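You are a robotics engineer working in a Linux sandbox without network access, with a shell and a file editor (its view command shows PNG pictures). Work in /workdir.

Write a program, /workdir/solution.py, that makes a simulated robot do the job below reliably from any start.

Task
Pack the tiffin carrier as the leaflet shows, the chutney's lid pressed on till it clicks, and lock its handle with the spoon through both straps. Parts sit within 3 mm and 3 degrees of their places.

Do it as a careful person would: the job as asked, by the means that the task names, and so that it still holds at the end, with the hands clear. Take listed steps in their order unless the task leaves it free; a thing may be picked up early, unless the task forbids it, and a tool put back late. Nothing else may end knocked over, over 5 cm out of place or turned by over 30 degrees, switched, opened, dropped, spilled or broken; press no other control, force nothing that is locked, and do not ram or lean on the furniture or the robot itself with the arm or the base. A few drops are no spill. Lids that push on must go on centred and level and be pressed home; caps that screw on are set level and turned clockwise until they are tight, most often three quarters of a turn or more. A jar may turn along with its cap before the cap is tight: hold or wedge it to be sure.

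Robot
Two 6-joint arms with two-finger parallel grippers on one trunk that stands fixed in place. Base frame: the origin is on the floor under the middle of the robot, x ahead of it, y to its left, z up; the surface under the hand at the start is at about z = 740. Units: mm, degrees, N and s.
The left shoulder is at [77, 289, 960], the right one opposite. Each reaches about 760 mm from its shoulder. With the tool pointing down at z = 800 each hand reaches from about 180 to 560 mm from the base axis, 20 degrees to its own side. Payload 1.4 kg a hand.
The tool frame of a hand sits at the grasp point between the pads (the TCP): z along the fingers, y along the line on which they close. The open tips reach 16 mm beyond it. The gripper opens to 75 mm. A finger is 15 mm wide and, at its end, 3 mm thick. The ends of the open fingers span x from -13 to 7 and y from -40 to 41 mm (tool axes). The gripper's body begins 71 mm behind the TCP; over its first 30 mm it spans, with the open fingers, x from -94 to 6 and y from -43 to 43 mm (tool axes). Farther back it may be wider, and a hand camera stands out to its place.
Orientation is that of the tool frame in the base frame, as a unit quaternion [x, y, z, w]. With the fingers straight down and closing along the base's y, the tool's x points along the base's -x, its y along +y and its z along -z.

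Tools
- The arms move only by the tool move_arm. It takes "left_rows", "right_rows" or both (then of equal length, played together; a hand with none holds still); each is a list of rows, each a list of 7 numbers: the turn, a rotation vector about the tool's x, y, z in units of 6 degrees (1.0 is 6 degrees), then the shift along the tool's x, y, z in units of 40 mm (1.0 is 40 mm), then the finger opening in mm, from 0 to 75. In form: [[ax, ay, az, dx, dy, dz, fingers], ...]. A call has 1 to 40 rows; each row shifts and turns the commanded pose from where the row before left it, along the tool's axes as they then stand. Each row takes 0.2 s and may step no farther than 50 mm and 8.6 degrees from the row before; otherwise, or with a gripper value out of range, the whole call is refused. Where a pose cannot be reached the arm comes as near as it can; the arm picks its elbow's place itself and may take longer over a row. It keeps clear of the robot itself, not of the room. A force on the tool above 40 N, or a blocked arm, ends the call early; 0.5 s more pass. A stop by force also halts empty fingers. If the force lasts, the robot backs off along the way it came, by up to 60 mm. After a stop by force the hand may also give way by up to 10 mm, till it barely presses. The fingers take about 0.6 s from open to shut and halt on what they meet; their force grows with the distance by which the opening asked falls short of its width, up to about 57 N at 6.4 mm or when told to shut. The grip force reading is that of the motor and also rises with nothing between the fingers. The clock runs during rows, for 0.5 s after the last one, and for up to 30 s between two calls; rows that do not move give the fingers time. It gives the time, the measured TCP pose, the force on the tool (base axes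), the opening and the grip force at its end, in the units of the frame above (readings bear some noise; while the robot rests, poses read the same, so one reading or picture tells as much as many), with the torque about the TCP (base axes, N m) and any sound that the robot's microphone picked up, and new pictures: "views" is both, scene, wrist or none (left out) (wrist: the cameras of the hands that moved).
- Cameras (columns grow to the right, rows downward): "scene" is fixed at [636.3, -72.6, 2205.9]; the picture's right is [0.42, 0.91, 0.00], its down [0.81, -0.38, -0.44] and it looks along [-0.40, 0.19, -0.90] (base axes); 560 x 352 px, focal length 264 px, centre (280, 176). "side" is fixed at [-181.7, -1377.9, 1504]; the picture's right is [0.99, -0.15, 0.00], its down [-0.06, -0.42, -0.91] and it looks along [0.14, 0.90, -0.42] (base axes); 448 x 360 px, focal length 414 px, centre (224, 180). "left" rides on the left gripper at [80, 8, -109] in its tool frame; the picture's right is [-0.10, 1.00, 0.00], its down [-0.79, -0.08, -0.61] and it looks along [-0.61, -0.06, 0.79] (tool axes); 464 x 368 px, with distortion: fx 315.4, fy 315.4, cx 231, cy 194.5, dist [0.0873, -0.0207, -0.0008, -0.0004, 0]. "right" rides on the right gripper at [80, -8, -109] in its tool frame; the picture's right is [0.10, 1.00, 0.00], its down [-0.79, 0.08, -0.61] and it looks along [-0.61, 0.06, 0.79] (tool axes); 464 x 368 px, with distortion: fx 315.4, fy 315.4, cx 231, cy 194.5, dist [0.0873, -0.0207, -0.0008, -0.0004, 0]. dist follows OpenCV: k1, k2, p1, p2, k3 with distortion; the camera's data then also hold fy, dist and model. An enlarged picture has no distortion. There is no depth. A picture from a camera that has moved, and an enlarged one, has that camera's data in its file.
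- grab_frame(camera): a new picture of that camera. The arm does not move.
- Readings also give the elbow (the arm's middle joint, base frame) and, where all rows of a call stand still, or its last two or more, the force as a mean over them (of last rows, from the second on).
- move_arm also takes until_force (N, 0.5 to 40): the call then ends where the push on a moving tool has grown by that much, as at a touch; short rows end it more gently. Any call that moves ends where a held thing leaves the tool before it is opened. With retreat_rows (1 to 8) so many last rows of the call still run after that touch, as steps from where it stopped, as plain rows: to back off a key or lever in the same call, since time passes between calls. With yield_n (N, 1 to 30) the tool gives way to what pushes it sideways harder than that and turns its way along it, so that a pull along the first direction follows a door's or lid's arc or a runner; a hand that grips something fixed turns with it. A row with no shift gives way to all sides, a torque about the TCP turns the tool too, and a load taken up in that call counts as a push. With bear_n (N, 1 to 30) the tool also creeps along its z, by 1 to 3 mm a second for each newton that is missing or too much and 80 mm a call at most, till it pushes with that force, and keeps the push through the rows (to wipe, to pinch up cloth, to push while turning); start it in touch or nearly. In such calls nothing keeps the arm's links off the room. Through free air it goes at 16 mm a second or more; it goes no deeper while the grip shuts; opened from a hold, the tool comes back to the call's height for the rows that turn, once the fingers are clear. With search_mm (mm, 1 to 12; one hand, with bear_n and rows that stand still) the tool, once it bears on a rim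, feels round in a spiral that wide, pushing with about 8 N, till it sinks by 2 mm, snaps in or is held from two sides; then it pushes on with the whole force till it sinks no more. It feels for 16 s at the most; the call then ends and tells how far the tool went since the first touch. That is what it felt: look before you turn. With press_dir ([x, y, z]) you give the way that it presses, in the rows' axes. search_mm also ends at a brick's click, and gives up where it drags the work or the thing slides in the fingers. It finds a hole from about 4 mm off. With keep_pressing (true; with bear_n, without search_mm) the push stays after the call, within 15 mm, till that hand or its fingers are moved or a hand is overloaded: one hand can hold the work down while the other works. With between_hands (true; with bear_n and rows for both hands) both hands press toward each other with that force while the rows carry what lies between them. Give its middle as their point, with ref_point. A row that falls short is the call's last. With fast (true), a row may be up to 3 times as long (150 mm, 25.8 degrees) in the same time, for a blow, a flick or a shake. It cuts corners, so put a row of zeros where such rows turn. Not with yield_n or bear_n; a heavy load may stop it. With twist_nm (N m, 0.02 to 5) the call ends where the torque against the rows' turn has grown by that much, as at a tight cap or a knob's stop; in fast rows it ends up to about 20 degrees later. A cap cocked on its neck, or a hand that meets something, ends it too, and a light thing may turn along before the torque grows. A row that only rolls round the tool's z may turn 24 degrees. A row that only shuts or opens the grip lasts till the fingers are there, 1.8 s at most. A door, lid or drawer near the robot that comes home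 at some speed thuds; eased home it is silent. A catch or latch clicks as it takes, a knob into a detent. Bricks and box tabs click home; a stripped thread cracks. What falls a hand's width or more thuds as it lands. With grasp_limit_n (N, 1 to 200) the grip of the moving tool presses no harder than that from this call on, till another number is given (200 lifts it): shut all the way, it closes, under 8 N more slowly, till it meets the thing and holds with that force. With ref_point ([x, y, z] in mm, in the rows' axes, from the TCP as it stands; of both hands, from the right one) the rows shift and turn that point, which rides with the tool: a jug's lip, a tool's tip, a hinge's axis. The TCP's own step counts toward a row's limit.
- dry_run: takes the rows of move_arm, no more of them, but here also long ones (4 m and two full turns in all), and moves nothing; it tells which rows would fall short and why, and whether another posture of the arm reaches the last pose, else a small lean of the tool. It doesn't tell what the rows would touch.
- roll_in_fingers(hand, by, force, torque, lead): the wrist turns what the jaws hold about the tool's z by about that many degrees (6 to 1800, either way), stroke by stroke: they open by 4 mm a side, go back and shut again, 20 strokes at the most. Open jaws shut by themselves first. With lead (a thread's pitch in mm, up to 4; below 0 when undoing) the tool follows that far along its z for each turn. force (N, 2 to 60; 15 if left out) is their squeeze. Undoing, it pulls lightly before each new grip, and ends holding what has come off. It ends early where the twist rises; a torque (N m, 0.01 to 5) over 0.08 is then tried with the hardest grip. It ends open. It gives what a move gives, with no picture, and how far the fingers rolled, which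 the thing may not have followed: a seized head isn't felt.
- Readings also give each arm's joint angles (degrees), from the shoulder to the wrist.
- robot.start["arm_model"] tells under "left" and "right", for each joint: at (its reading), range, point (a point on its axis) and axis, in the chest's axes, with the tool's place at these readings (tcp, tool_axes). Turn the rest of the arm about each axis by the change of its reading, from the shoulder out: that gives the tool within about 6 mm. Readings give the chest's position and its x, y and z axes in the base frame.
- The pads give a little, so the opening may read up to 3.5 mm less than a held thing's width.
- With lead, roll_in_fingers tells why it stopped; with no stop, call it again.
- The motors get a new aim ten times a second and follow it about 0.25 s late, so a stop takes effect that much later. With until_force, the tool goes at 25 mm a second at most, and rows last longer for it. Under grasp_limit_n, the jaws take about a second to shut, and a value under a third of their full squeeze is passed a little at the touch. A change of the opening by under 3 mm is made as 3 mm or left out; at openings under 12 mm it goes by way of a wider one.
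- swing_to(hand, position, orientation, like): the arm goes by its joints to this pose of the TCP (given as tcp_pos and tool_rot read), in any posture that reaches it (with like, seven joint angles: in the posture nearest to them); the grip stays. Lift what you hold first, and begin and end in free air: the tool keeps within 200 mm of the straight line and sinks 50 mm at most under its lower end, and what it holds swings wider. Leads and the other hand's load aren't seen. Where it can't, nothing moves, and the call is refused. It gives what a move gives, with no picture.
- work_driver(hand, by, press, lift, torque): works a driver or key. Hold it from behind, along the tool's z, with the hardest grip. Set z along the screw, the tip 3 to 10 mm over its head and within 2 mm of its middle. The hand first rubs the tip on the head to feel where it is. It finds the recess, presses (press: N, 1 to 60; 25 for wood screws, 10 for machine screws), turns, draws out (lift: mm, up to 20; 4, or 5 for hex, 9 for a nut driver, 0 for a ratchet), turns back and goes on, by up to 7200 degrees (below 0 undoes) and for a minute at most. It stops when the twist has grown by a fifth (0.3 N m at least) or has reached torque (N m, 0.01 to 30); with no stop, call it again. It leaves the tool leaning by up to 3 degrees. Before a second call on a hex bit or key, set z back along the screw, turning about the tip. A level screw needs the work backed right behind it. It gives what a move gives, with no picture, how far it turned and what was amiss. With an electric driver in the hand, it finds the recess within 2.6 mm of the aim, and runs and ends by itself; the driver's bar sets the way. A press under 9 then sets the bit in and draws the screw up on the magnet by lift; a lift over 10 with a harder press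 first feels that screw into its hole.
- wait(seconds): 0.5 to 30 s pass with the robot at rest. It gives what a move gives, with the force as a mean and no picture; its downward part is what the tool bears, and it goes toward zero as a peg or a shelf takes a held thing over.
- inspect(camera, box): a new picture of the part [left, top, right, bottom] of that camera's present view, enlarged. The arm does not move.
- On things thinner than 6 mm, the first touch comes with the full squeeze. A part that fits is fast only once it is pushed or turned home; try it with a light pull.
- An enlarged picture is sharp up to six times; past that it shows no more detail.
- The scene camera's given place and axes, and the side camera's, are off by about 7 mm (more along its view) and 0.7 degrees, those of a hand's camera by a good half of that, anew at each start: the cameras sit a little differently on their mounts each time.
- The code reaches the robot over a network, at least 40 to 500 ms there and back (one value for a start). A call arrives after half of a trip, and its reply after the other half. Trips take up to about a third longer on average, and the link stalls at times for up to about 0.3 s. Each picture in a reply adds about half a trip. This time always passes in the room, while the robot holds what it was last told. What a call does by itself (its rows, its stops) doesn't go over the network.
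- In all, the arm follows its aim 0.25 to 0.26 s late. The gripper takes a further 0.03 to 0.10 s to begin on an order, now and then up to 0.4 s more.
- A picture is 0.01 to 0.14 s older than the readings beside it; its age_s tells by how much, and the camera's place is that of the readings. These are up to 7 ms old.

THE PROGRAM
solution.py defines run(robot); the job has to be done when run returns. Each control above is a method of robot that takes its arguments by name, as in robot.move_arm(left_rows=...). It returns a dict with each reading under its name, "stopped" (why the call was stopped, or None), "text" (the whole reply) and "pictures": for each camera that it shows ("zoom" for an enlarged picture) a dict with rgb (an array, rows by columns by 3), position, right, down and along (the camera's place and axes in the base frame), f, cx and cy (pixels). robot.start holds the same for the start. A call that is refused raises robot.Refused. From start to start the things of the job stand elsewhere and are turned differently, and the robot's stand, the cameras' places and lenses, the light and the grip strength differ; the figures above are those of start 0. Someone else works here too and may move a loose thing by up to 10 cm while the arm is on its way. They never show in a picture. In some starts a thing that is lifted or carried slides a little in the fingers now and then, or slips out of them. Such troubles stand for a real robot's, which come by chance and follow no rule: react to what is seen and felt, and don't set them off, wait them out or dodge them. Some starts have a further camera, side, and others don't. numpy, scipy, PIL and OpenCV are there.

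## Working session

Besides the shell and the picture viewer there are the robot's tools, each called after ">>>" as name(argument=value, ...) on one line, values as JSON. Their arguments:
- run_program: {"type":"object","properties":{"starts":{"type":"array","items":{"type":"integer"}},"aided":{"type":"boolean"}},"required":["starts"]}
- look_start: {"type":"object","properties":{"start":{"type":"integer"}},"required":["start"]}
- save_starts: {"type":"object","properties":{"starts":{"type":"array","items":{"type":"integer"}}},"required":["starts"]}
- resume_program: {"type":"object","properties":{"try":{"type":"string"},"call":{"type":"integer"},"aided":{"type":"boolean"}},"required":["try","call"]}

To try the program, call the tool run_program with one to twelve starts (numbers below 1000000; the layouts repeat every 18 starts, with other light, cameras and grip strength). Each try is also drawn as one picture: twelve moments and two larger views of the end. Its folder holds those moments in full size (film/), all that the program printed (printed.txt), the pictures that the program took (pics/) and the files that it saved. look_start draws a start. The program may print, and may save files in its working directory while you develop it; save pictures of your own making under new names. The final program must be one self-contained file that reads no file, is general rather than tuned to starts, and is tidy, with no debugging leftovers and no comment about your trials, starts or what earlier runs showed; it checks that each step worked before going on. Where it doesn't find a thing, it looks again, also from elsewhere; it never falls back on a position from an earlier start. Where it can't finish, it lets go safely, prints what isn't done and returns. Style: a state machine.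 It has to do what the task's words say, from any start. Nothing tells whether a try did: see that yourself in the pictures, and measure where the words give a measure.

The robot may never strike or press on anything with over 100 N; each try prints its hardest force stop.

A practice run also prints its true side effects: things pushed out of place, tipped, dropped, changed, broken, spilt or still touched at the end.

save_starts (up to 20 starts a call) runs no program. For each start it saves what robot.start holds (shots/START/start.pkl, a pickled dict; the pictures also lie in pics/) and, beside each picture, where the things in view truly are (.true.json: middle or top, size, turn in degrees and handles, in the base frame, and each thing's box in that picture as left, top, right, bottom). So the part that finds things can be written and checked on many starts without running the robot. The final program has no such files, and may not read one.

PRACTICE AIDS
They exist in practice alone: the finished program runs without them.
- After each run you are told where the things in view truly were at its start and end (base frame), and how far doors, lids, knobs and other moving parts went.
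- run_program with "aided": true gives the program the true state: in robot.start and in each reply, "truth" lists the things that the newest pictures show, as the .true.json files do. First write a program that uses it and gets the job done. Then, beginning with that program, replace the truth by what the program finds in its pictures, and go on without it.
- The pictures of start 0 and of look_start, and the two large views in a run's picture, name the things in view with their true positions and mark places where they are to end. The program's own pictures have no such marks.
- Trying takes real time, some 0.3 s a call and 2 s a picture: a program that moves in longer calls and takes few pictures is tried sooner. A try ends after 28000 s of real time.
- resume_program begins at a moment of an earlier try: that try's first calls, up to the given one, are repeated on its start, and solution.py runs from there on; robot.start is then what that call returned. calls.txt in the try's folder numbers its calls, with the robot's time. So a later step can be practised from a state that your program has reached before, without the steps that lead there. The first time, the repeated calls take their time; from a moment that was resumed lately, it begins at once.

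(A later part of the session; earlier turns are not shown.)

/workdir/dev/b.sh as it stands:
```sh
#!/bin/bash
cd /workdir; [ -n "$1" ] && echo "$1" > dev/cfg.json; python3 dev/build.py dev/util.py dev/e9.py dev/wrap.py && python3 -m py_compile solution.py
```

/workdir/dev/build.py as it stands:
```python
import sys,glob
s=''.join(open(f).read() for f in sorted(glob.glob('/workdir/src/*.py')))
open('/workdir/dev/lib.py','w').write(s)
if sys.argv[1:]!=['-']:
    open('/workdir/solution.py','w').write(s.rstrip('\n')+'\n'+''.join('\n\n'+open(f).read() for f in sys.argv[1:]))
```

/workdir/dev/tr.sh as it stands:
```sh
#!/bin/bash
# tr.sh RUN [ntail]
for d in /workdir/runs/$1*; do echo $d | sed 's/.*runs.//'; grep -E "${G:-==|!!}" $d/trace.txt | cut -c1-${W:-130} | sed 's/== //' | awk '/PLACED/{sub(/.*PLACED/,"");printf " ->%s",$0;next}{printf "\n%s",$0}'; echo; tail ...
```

```bash
cd /workdir && cat src/i_plan.py; sed -n 5,200p src/g_find.py
```

```text
# ----------------------------------------------------------------------------------------------
# Planning how a thing is taken up and put down
# ----------------------------------------------------------------------------------------------

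class Grip:
    """The ways in which a shape can be held: the hand's poses on it, each with a cost.

    The point of the thing lies between the pads at a spot: x and z in the hand's axes. The openings
    are the thing's width and those on the way in and out. slack is how far the thing may lie off
    its pose in the hand's axes. The fingers stay above the floor."""

    def __init__(self, point, spot, openings, force, slack, headings=(0,), rolls=(0,), roll_cost=1.0, floor=0.5):
        self.width, self.approach, self.release = openings
        self.force, self.slack = force, slack
        angles = grid(headings, np.arange(-25, 46, 5), rolls)
        grasps = pose(hand_rotation(*angles.T), point) @ shift(-spot[0], 0, -spot[1])
        costs = ((angles[:, 1] - 10) / 45) ** 2 + roll_cost * (angles[:, 2] / 20) ** 2
        free = transform(grasps, finger_corners(self.approach).reshape(-1, 3))[..., 2].min(1) > floor
        self.grasps, self.costs = grasps[free], costs[free]

    def holds(self, width):
        return max(1, self.width - 8.3) < width < self.width + 2.5


BY_WALL, ACROSS, AS_BALL = (1.2, 0.3, 1.2, 0.5, 1, 0), (1, 0.2, 1, 0.5, 1.5, 0), (1.2, 0, 1.2, 0, 0, 0)
GRIPS = {
    TIN: Grip((0, 58.6, 39), (-3.6, 7), (2.8, 24, 13), 200, BY_WALL, headings=(0, 180)),
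    LID: Grip((0, 58.6, 13.5), (-1.6, 12), (2.8, 24, 13), 200, BY_WALL, headings=(0, 180)),
    PADDU: Grip((0, 0, 13), (-1.5, 11), (40, 51, 42), 3, AS_BALL, rolls=np.arange(-15, 16, 5)),
    IDLI: Grip((0, 0, 10), (-1.5, 11), (46, 56, 48), 3, AS_BALL, rolls=np.arange(-8, 9, 4), roll_cost=6),
    LADDU: Grip((0, 0, 15), (-2, 10), (34, 46, 36.5), 2, AS_BALL, rolls=np.arange(-15, 16, 5)),
    CUP: Grip((0, 0, 20), (-3.2, 8), (44, 58, 51), 15, ACROSS),
    CAP: Grip((0, 0, 8), (-1.4, 12.5), (48, 62, 55), 12, ACROSS),
    HANDLE: Grip((0, 0, 38), (-4, 6), (18, 40, 32), 200, (1, 0.3, 1, 1.5, 1, 0.4), rolls=np.arange(-60, 61, 10), roll_cost=0.15),
    SPOON: Grip((100.5, 0, 2), (-2, 11), (28, 44, 38), 200, (1, 0.3, 1, 2, 2, 2), headings=(0, 180),
                rolls=np.arange(-20, 21, 5), floor=-12),
}
NO_WAY = -99.0
MOST_BRUSH = 1.8   # how far a finger may push a loose thing aside, where there is no better way


class Move(NamedTuple):
    """A thing's way to a place. The hand's poses lead from free air to the thing and to the place."""
    arm: Arm
    thing: Thing
    opening: float
    grasp: np.ndarray
    to_thing: list
    to_place: list
    merit: float


def turned(shape, at, step):
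    """The poses in which a shape would look the same."""
    yaws = np.arange(0, 360, step if shape in ROUND else 360 if shape is SPOON else 180)
    return at @ upright(np.zeros(3), yaws)


class Planner:
    """Chooses arm, grasp and heading so that the hand is within reach and clear at both ends."""

    def __init__(self, room):
        self.room, self.failed = room, []

    def merits(self, arm, tools, opening, back, without):
        """How good poses of the hand are, from 0 downward."""
        flat, merits = tools.reshape(-1, 4, 4), np.full(tools.shape[:-2], NO_WAY)
        q = arm.joints_for(np.array([flat, shift(*back) @ flat]), rounds=2)
        margins = arm.chain.margin(q).min(0)
        tips = transform(flat, finger_corners(opening)[:, 0].reshape(-1, 3))[..., 2].min(1)
        index = np.flatnonzero((margins > 0.5) & (tips > TABLE_Z - 1))
        if len(index):
            bulk = hand_points(opening)
            lowest = transform(flat[index], bulk[bulk[:, 2] < -30])[..., 2].min(1) - TABLE_Z
            gaps = np.min([self.room.clearance(flat[index], opening, without), lowest - 10,
                           self.room.elbow_room(arm, q[0, index], opening) - 15], axis=0)
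            merits.flat[index] = np.where(gaps > -MOST_BRUSH, -12 * np.exp(-gaps / 2.5) - 3 * np.exp(-margins[index] / 2), NO_WAY)
        for failed in self.failed:
            merits -= 4 * np.exp(-np.sum(((tools - failed) / [0.7, 0.7, 0.7, 25]) ** 2, (-2, -1)))
        return merits

    def way_out(self, arm, tool, opening, first, without, held=None):
        """Poses that lead from free air to a pose of the hand, ending with a first step backward."""
        raised = shift(*first) @ tool
        needed = min(4.5, self.room.clearance(tool[None], opening, without)[0] - 0.7)
        if self.room.clearance(pose(at=np.outer(np.linspace(0, 1, 13), first)) @ tool, opening, without).min() < needed:
            return None
        homeward = unit((arm.chain.points[0] - tool[:3, 3]) * [1, 1, 0])
        for way in (EZ, -tool[:3, 2], unit(EZ + 0.5 * homeward), unit(EZ + tool[:3, 0]), unit(EZ + 2 * homeward)):
            tools = pose(at=np.outer(np.arange(0, 180, 6), way)) @ raised
            gaps = self.room.clearance(tools, opening, without, held, 20)
            q = arm.joints_for(tools)
            passable = (gaps > needed) & (arm.chain.margin(q) > 0) & (self.room.elbow_room(arm, q, opening, held) > 12)
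            free = np.flatnonzero(np.logical_and.accumulate(passable) & (gaps > 16))
            if len(free):
                return [tools[free[0]]] * bool(free[0]) + [raised, tool]
        return None

    def way_to(self, arm, tools, costs, opening, back, without=None):
        """The merit of the best of some poses of the hand, and the way there, if any."""
        merits = self.merits(arm, tools, opening, back, without) - costs
        held = arm.held and Thing(arm.held.shape, arm.grasp)
        for i in np.argsort(-merits, axis=None)[:30]:
            way = merits.flat[i] > NO_WAY and self.way_out(arm, tools.reshape(-1, 4, 4)[i], opening, back, without, held)
            if way:
                return merits.flat[i], way
        return NO_WAY, None

    def onward(self, arm, place):
        """A way to a place for the thing in a hand, held as it is."""
        shape = arm.held.shape
        tools = turned(shape, place, 5) @ inverse(arm.grasp)
        return self.way_to(arm, tools, 0, GRIPS[shape].release, self.room.way_off(shape, place))[1]

    def way_for_either(self, tools, costs, opening, back, thing):
        """The better arm for one of some poses on a thing, and its way there."""
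        options = [(*self.way_to(arm, tools, costs, opening, back, thing), arm) for arm in self.room.arms]
        _, way, arm = max(options, key=lambda option: option[0])
        return arm, way

    def pressing(self, thing):
        """An arm and a way, if any, that bring a corner of the shut fingertips onto the middle of a thing's top."""
        angles = grid(np.arange(0, 360, 10), np.arange(-20, 31, 5))
        corners = np.outer(np.sign(angles[:, 1]), 5 * EX) + FINGER[0, 0] * EZ
        tools = pose(hand_rotation(*angles.T), transform(thing.pose, thing.shape.top * EZ)) @ pose(at=-corners)
        return self.way_for_either(tools, (angles[:, 1] / 20) ** 2, 0, 30 * EZ, thing)

    def nudging(self, thing):
        """A move, if any, that takes hold of a thing in a tin; higher up than usual where there is little room."""
        grip, rises = GRIPS[thing.shape], np.array([1, 3.5])[:, None, None]
        tools = pose(at=rises[..., None] * EZ) @ turned(thing.shape, thing.pose, 10) @ grip.grasps[:, None]
        slant = 1 - unit(transform(tools, self.room.arms[0].mount[:3, 3]) - tools[..., :3, 3])[..., 2]
        arm, way = self.way_for_either(tools, grip.costs[:, None] + 0.6 * rises + 4 * slant, grip.release, LIFT, thing)
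        return way and Move(arm, thing, grip.release, inverse(thing.pose) @ way[-1], way, way, 0)

    def placings(self, arm, things, place, back):
        """Merits and poses of the hand with one of the things at a place, by grasp and heading."""
        grip, gone = GRIPS[things[0].shape], things[0] if len(things) == 1 else None
        tools = turned(things[0].shape, place, 5) @ grip.grasps[:, None]
        return self.merits(arm, tools, grip.release, back, gone) - grip.costs[:, None], tools

    def takings(self, arm, thing, at, wanted, opening):
        """Merits and poses of the hand on a thing that stands somewhere, for the wanted grasps."""
        tools = turned(thing.shape, at, 10) @ GRIPS[thing.shape].grasps[:, None]
        merits = np.full(tools.shape[:2], NO_WAY)
        merits[wanted] = self.merits(arm, tools[wanted], opening, 60 * EZ, thing)
        return merits, tools

    def move(self, arm, thing, placings, back, snug):
        """The best way for an arm to bring a thing to its place, if any. Snug fingers open no wider than they must."""
        grip, (placing, at_place) = GRIPS[thing.shape], placings
        opening = grip.release if snug else grip.approach
        taking, at_thing = self.takings(arm, thing, thing.pose, placing.max(1) > NO_WAY, opening + 4 * (not snug))
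        for _ in range(40):
            totals = taking.max(1) + placing.max(1)
            i = totals.argmax()
            if totals[i] <= NO_WAY:
                break
            j, k = taking[i].argmax(), placing[i].argmax()
            backward = self.room.way_off(thing.shape, thing.pose) if snug else 65 * unit(EZ - 2 * at_thing[i, j, :3, 2])
            held = Thing(thing.shape, inverse(grip.grasps[i]))
            to_thing = self.way_out(arm, at_thing[i, j], opening, backward, thing, held if snug else None)
            to_place = self.way_out(arm, at_place[i, k], grip.release, back, thing, held)
            if to_thing and to_place:
                return Move(arm, thing, opening, grip.grasps[i], to_thing, to_place, totals[i] - 3 * snug)
            (placing if to_thing else taking)[i, k if to_thing else j] = NO_WAY
        return None

    def best_move(self, things, placings, back):
        moves, roomy = [], max(merits.max() for merits, _ in placings.values()) - 5
        for snug in (True,) if self.room.on_carrier(things[0].pose) else (False, True):
            moves += filter(None, [self.move(arm, thing, options, back, snug) for arm, options in placings.items() for thing in things])
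            if any(move.merit > roomy for move in moves):
                break
        return max(moves, key=lambda move: move.merit, default=None)

    def plan(self, things, place, may_relay):
        """A move of one of the things to the place or, where that is much better, to a bare spot
        from which a hand can take it there. Also tells which of the two it is."""
        back = self.room.way_off(things[0].shape, place)
        placings = {arm: self.placings(arm, things, place, back) for arm in self.room.arms}
        direct = self.best_move(things, placings, back)
        best, to_beat = direct, direct.merit + 2 if direct else NO_WAY
        if not may_relay or max(merits.max() for merits, _ in placings.values()) <= to_beat:
            return direct, True
        second = max(placings, key=lambda arm: placings[arm][0].max())
        onward = placings[second][0].max(1)
        for spot in self.relay_spots(things, second):
            taking = self.takings(second, things[0], spot, onward > onward.max() - 2, GRIPS[things[0].shape].approach + 4)[0]
            rest = (taking.max(1) + onward).max()
            if rest > to_beat:
                move = self.best_move(things, {arm: self.placings(arm, things, spot, LIFT) for arm in placings}, LIFT)
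                if move and move.merit + rest > to_beat:
                    best, to_beat = move, move.merit + rest + 1
        return best, best is direct

    def relay_spots(self, things, second):
        """Bare spots that lie well for the arm nearest to the things and for a second arm."""
        shape, (spots, flat) = things[0].shape, self.room.bare
        first = min(self.room.arms, key=lambda arm: min(length(t.middle - arm.chain.points[0]) for t in things))
        room = np.minimum(flat + 12, gap_to(self.room.things, spots + 8 * EZ, 200)) - shape.radius
        reaches = [length((spots - arm.chain.points[0])[:, :2]) for arm in (first, second)]
        costs = np.abs(reaches[0] - 400) ** 2 + 1.5 * np.abs(reaches[1] - 360) ** 2 - 200 * np.minimum(room, 60)
        costs[(room < 18) | (edge_risk(spots) > 2)] = np.inf
        for _ in range(10):
            if np.isfinite(costs.min()):
                spot = spots[costs.argmin()]
                costs[length(spots - spot) < 55] = np.inf
                for yaw in [0] if shape in ROUND else range(0, 360 if shape is SPOON else 180, 45):
                    yield upright(spot, yaw)


TABLE_TINT = (0, 0, -0.1), (0.09, 0.09, 0.35)
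STEEL = (0.16, 0.05, 0.7), (0.09, 0.09, 0.45)
# For each shape: its tint with that tint's spread, and the height on it at which it shows.
COLOURS = {
    FRAME: (*STEEL, 3), TIN: (*STEEL, 47), LID: (*STEEL, 17), SPOON: (*STEEL, 2),
    HANDLE: ((0.12, 0.07, -0.55), (0.1, 0.1, 0.25), 38), REST: ((0.5, -0.3, -0.3), (0.15, 0.25, 0.45), 3),
    PADDU: ((0.64, -0.52, -0.4), (0.15, 0.22, 0.4), 13), IDLI: ((0.18, 0.04, 0.73), (0.08, 0.08, 0.28), 10),
    LADDU: ((0.41, -1.25, 0.33), (0.15, 0.55, 0.35), 15), CUP: ((-0.12, -0.88, 0.29), (0.08, 0.25, 0.3), 25),
    CAP: ((-0.65, -0.43, 0.46), (0.24, 0.14, 0.3), 11)}
CONTENTS = (CUP, CAP, PADDU, IDLI, LADDU)
ROUND = (TIN, LID, *CONTENTS)
WHOLE_TABLE = np.array([[150, -580], [880, 720]])
CELL = 3.0


def table_colour(views):
    spots = grid(np.arange(250, 650, 10), np.arange(-300, 500, 10), [TABLE_Z])
    pixels = [view.project(spots) for view in views]
    return np.median(np.vstack([sample(view.smooth, p[view.shows(p)]) for view, p in zip(views, pixels)]), axis=0)


def likeness(colour, views, spots):
    """How well what is seen at some spots agrees with a colour, from 0 to 1."""
    tint, spread = colour[:2]
    total, count = np.zeros(len(spots)), np.full(len(spots), 1e-3)
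    for view in views:
        forward, _, steepness = unit(view.pose[:3, 3] - spots).T
        past_stand = (spots[:, 0] - STAND_X) * steepness + (STAND_Z - spots[:, 2]) * forward > 0
        index = np.flatnonzero((steepness > 0.5) & past_stand)
        pixels = view.project(spots[index])
        seen = view.shows(pixels)
        index, weight = index[seen], steepness[index[seen]] ** 4
        total[index] += weight * np.exp(-0.5 * np.sum(((view.tints(pixels[seen]) - tint) / spread) ** 2, 1))
        count[index] += weight
    return total / count


def patches(shape, views, area, z):
    """Poses at which a shape would cover a patch of its colour, with their scores."""
    xs, ys = (np.arange(low, high, CELL) for low, high in np.clip(area, *WHOLE_TABLE).T)
    height = COLOURS[shape][2]
    field = likeness(COLOURS[shape], views, grid(xs, ys, [z + height])).reshape(len(xs), -1).astype(np.float32)
    steps = CELL * np.arange(-int(shape.radius / CELL) - 4, int(shape.radius / CELL) + 5)
    cells, disc = grid(steps, steps, [height]), shape in ROUND or shape is FRAME
    yaws, scores = [0] if disc else np.arange(0, 360 if shape is SPOON else 180, 3), []
    for yaw in yaws:
        gaps = length(cells[:, :2]) - shape.radius if disc else shape.distance(cells @ turn(EZ, yaw))
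        inside, beside = gaps < 0.5, (gaps > 2) & (gaps < 10)
        kernel = (inside / inside.sum() - beside / beside.sum()).reshape(len(steps), -1)
        scores.append(cv2.filter2D(field, -1, kernel, borderType=cv2.BORDER_CONSTANT))
    best, turns = np.max(scores, 0), np.argmax(scores, 0)
    peaks = 10 + np.argwhere(((best == ndimage.maximum_filter(best, 13)) & (best > 0.12))[10:-10, 10:-10])
    return [(best[i, j], upright([xs[i], ys[j], z], yaws[turns[i, j]])) for i, j in peaks]


def best_views(views, thing, count):
    points = transform(thing.pose, thing.shape.skin[::5])
    worth = [view.shows(view.project(points)).mean() ** 2 * unit(view.pose[:3, 3] - thing.middle)[2]
             / length(view.pose[:3, 3] - thing.middle) for view in views]
    return [views[i] for i in np.argsort(worth)[::-1][:count]]


def likely_poses(shape, views, others, area, levels=()):
    """The patches that none of the other things accounts for, the best first."""
    levels = [TABLE_Z + 2, *levels] + [TABLE_Z + 15] * (shape is SPOON)
    free = [(score, guess) for z in levels for score, guess in patches(shape, views, area, z)
            if not any(overlap(Thing(shape, guess), thing) for thing in others)]
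    return sorted(free, key=lambda patch: -patch[0])


def find(shape, views, others, count=1, area=WHOLE_TABLE, near=None, levels=()):
    """Up to so many things of a shape that are none of the others, and not far from a place."""
    rated = []
    for score, guess in likely_poses(shape, views, others, area, levels)[:count + 5]:
        chosen = best_views(views, Thing(shape, guess), 6)
        spread = [3, 3, 2.5, 0, 0, 0 if shape in ROUND else 2]
        if shape is FRAME:
            guess = with_straps(Fit(FRAME_FOOT, guess, chosen, spread).pose, chosen)
        fit = Fit(shape, guess, chosen, spread, others)
        far = 0 if near is None else np.clip((length(fit.pose[:3, 3] - near) - 480) / 150, 0, 0.4)
        merit = fit.support + score - far
        if fit.support > 0.75 and fit.seen > 0.4 and merit > 1.17:
            rated.append((merit + fit.support, Thing(shape, fit.pose)))
    things = []
    for _, thing in sorted(rated, key=lambda item: -item[0]):
        if not any(overlap(thing, other) for other in things):
            things.append(thing)
    return things[:count]


def overlap(thing, other):
    fits_in = other.shape in (TIN, LID, FRAME) and thing.shape in CONTENTS
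    if fits_in or {thing.shape, other.shape} == {SPOON, REST}:
        return False
    return min(other.distance(thing.pose[:3, 3]), thing.distance(other.pose[:3, 3])) < 8


def with_straps(foot, views):
    """The pose of the frame, given that of its round foot: turned so that its straps lie on edges."""
    def on_edges(at):
        return EdgeProfiles(STRAP_EDGES, at, views, np.zeros(6), at, (), 0).nearest(np.zeros(7), 2.5)[1].sum()

    return max((foot @ upright([0, 0, 0], yaw) for yaw in range(0, 180, 2)), key=on_edges)


def find_carrier(rim_height, views, others, area):
    """The pose of the frame, from the ring of edges that the uppermost rim on it makes."""
    xs, ys = (np.arange(low, high, 1.5) for low, high in np.transpose(area))
    spots, field = grid(xs, ys, [TABLE_Z + rim_height]), 0
    for view in views:
        slope = np.sqrt(sum(np.sum(d**2, -1) for d in np.gradient(view.smooth, axis=(0, 1)))) / view.grain
        field += sample(np.float32(slope**2 / (slope**2 + 9)), view.project(spots)) * view.shows(view.project(spots))
    ring = np.float32(np.abs(1.5 * np.hypot(*np.ogrid[-45:46, -45:46]) - 59) < 2)
    scores = cv2.filter2D(np.float32(field).reshape(len(xs), -1), -1, ring - ring.mean(), borderType=cv2.BORDER_CONSTANT)
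    peaks = np.flatnonzero(scores == ndimage.maximum_filter(scores, 13))
    for x, y, _ in spots[peaks[np.argsort(-scores.flat[peaks])[:8]]]:
        stack = Thing(Shape("stack", rings=[(0, 58, 0, rim_height)]), shift(x, y, TABLE_Z))
        if not any(overlap(stack, other) for other in others):
            fit = Fit(FRAME, with_straps(stack.pose, views), views, [2, 2, 1, 0, 0, 2], [stack, *others])
            if fit.support > 0.75 and fit.seen > 0.3:
                return fit.pose
    return None


def levelling(things):
    """The small correction of the calibrated frame that puts the things' feet on the table."""
    feet = np.array([thing.pose[:3, 3] for thing in things if not thing.shape.soft and thing.shape is not SPOON])
    middle = feet.mean(0)
    spots = feet[:, :2] - middle[:2]
    slope = np.linalg.solve(spots.T @ spots + 60**2 * np.eye(2), spots.T @ feet[:, 2])
    return pose(from_rotvec(np.degrees([-slope[1], slope[0], 0])), [*middle[:2], TABLE_Z]) @ shift(*-middle)


def find_leaflet(points, rng):
    """The leaflet's stand, from the features that lie in a plane leaning away from the robot."""
    points = points[np.all((points > [500, -600, TABLE_Z + 5]) & (points < [1200, 600, 1100]), axis=1)]
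    a, b, c = points[rng.integers(0, len(points), (3, 300))]
    normals = unit(np.cross(b - a, c - a))
    inside = np.abs(np.einsum("nij,nj->ni", points - a[:, None], normals)) < 3
    sheet = points[inside[np.argmax(inside.sum(1) * (np.abs(normals[:, 0]) > 0.3))]]
    normal = np.linalg.svd(sheet - sheet.mean(0), full_matrices=False)[2][2]
    normal = normal * np.sign(normal[2])
    across = unit(np.cross(EZ, normal))
    at = pose(np.c_[across, np.cross(normal, across), normal], sheet.mean(0))
    low, high = np.percentile(transform(inverse(at), sheet), [0.5, 99.5], axis=0)
    return Thing(Shape("leaflet", boxes=[[low - [35, 80, 60], high + [35, 35, 0]]]), at)


def bare_spots(views, things):
    """Spots where nothing but known things stands, with the radius that is flat there."""
    xs, ys = (np.arange(low, high, 5) for low, high in WHOLE_TABLE.T)
    spots = grid(xs, ys, [TABLE_Z])
    steel = [thing for thing in things if thing.shape in (TIN, LID, HANDLE, CUP, CAP)]
    bare = (likeness(TABLE_TINT, views, spots) > 0.4) | (gap_to(steel, spots, 20) < 15)
    bare = ndimage.median_filter(bare.reshape(len(xs), -1), 3)
    radii = 5 * ndimage.distance_transform_edt(np.pad(bare, 1))[1:-1, 1:-1]
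    table = np.c_[spots, radii.ravel()].reshape(len(xs), -1, 4)[::4, ::4].reshape(-1, 4)
    spots = np.vstack([table] + [[*thing.pose[:3, 3], 32] for thing in things if thing.shape.soft])
    return spots[:, :3], spots[:, 3]
```

```bash
cd /workdir && dev/b.sh '{"setbacks":8}'
```

```text
(no output)
```

>>> run_program(starts=[22,29,21])

```text
start 22: the program ran to its end; ended at 2734 s after 1208 calls; force stops 0; side effects: none; picture: runs/041_start22/film.png
truly, at the start (base frame, mm): carrier frame middle [466.0, 66.0, 824.0], turned -92.0 degrees; tiffin tin middle [352.0, 227.0, 763.0], turned 95.0 degrees; tiffin tin middle [341.0, 396.0, 763.0], turned 100.0 degrees; tiffin tin middle [509.0, 407.0, 763.0], turned 79.0 degrees; shallow tiffin lid middle [522.0, 228.0, 748.0], turned 96.0 degrees; fried paddu dumpling middle [340.0, -53.0, 755.0], turned -58.0 degrees; fried paddu dumpling middle [508.0, -263.0, 757.0], turned 59.0 degrees; fried paddu dumpling middle [328.0, -300.0, 757.0], turned -14.0 degrees; fried paddu dumpling middle [412.0, -64.0, 757.0], turned 44.0 degrees; small idli middle [423.0, -252.0, 754.0], turned 85.0 degrees; small idli middle [401.0, -320.0, 754.0], turned -83.0 degrees; small idli middle [487.0, -110.0, 754.0], turned 138.0 degrees; boondi laddu middle [489.0, -190.0, 759.0], turned 175.0 degrees; boondi laddu middle [598.0, -299.0, 755.0], turned 101.0 degrees; chutney cup middle [637.0, 7.0, 754.0], turned 81.0 degrees; carrier handle middle [646.0, 256.0, 763.0], turned 83.0 degrees
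truly, at the end (base frame, mm): carrier frame middle [465.0, 68.0, 824.0], turned -94.0 degrees; tiffin tin middle [464.0, 68.0, 809.0], turned -9.0 degrees; tiffin tin middle [465.0, 69.0, 767.0], turned -54.0 degrees; tiffin tin middle [464.0, 68.0, 851.0], turned 60.0 degrees; shallow tiffin lid middle [465.0, 68.0, 879.0], turned 127.0 degrees; chutney cup middle [482.0, 67.0, 846.0], turned 54.0 degrees; carrier handle middle [465.0, 66.0, 911.0], turned 86.0 degrees; long locking spoon middle [463.0, 53.0, 890.0], turned -94.0 degrees; green chutney lid middle [482.0, 67.0, 857.0], turned -73.0 degrees; noodle sieve middle [543.0, 615.0, 746.0], turned 90.0 degrees; leaf-lined tray middle [409.0, -192.0, 742.0], turned -89.0 degrees

start 29: the program ran to its end; ended at 4431 s after 1747 calls; force stops 0; side effects: none; picture: runs/041_start29/film.png
truly, at the start (base frame, mm): carrier frame middle [500.0, 10.0, 824.0], turned -108.0 degrees; tiffin tin middle [339.0, 142.0, 763.0], turned 89.0 degrees; tiffin tin middle [355.0, 292.0, 763.0], turned 80.0 degrees; tiffin tin middle [512.0, 355.0, 763.0], turned 83.0 degrees; shallow tiffin lid middle [550.0, 193.0, 748.0], turned 108.0 degrees; fried paddu dumpling middle [323.0, -156.0, 757.0], turned -84.0 degrees; fried paddu dumpling middle [323.0, -236.0, 757.0], turned -47.0 degrees; fried paddu dumpling middle [324.0, -316.0, 757.0], turned -10.0 degrees; fried paddu dumpling middle [504.0, -356.0, 757.0], turned -35.0 degrees; small idli middle [472.0, -132.0, 754.0], turned -61.0 degrees; small idli middle [417.0, -336.0, 754.0], turned -125.0 degrees; small idli middle [634.0, -354.0, 750.0], turned 63.0 degrees; boondi laddu middle [483.0, -235.0, 759.0], turned 175.0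 degrees; boondi laddu middle [365.0, -67.0, 756.0], turned -62.0 degrees; chutney cup middle [294.0, 25.0, 754.0], turned 84.0 degrees; carrier handle middle [727.0, 256.0, 763.0], turned 6.0 degrees
truly, at the end (base frame, mm): carrier frame middle [500.0, 10.0, 824.0], turned -107.0 degrees; tiffin tin middle [499.0, 11.0, 809.0], turned -14.0 degrees; tiffin tin middle [500.0, 11.0, 767.0], turned -63.0 degrees; tiffin tin middle [499.0, 11.0, 851.0], turned 22.0 degrees; shallow tiffin lid middle [499.0, 10.0, 879.0], turned 69.0 degrees; fried paddu dumpling middle [473.0, -4.0, 761.0], turned -115.0 degrees; fried paddu dumpling middle [485.0, 40.0, 761.0], turned 125.0 degrees; fried paddu dumpling middle [515.0, -17.0, 761.0], turned 162.0 degrees; fried paddu dumpling middle [528.0, 26.0, 761.0], turned 18.0 degrees; small idli middle [479.0, -9.0, 800.0], turned -129.0 degrees; small idli middle [493.0, 41.0, 800.0], turned -3.0 degrees; small idli middle [529.0, 3.0, 800.0], turned 55.0 degrees; boondi laddu middle [483.0, 41.0, 847.0], turned -103.0 degrees; boondi laddu middle [471.0, -5.0, 848.0], turned 36.0 degrees; chutney cup middle [519.0, 5.0, 846.0], turned 146.0 degrees; carrier handle middle [501.0, 10.0, 911.0], turned -107.0 degrees

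start 21: the program ran to its end; ended at 3187 s after 1451 calls; force stops 0; side effects: none; picture: runs/041_start21/film.png
truly, at the start (base frame, mm): carrier frame middle [479.0, -61.0, 824.0], turned -101.0 degrees; tiffin tin middle [347.0, 101.0, 763.0], turned 86.0 degrees; tiffin tin middle [327.0, 259.0, 763.0], turned 80.0 degrees; tiffin tin middle [497.0, 311.0, 763.0], turned 102.0 degrees; shallow tiffin lid middle [502.0, 133.0, 748.0], turned 83.0 degrees; fried paddu dumpling middle [377.0, -216.0, 757.0], turned -18.0 degrees; fried paddu dumpling middle [376.0, -307.0, 757.0], turned -94.0 degrees; fried paddu dumpling middle [314.0, -379.0, 757.0], turned -13.0 degrees; fried paddu dumpling middle [394.0, -446.0, 753.0], turned 131.0 degrees; small idli middle [361.0, -111.0, 750.0], turned 1.0 degrees; small idli middle [394.0, -382.0, 754.0], turned 98.0 degrees; small idli middle [515.0, -196.0, 754.0], turned 161.0 degrees; boondi laddu middle [593.0, -414.0, 755.0], turned -156.0 degrees; boondi laddu middle [516.0, -405.0, 759.0], turned 54.0 degrees; chutney cup middle [321.0, -33.0, 754.0], turned -24.0 degrees; carrier handle middle [662.0, 200.0, 763.0], turned -86.0 degrees
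truly, at the end (base frame, mm): carrier frame middle [481.0, -61.0, 824.0], turned -101.0 degrees; tiffin tin middle [482.0, -62.0, 767.0], turned 75.0 degrees; tiffin tin middle [481.0, -63.0, 851.0], turned -59.0 degrees; tiffin tin middle [481.0, -63.0, 809.0], turned 61.0 degrees; shallow tiffin lid middle [481.0, -62.0, 878.0], turned 53.0 degrees; fried paddu dumpling middle [500.0, -90.0, 761.0], turned 0.0 degrees; fried paddu dumpling middle [463.0, -34.0, 761.0], turned 61.0 degrees; fried paddu dumpling middle [454.0, -80.0, 761.0], turned -35.0 degrees; fried paddu dumpling middle [508.0, -44.0, 761.0], turned -155.0 degrees; small idli middle [511.0, -67.0, 800.0], turned -89.0 degrees; small idli middle [462.0, -83.0, 800.0], turned -108.0 degrees; small idli middle [472.0, -34.0, 800.0], turned 150.0 degrees; boondi laddu middle [464.0, -34.0, 847.0], turned -41.0 degrees; boondi laddu middle [453.0, -80.0, 847.0], turned 3.0 degrees; chutney cup middle [499.0, -65.0, 846.0], turned -75.0 degrees; carrier handle middle [482.0, -61.0, 910.0], turned -101.0 degrees
```

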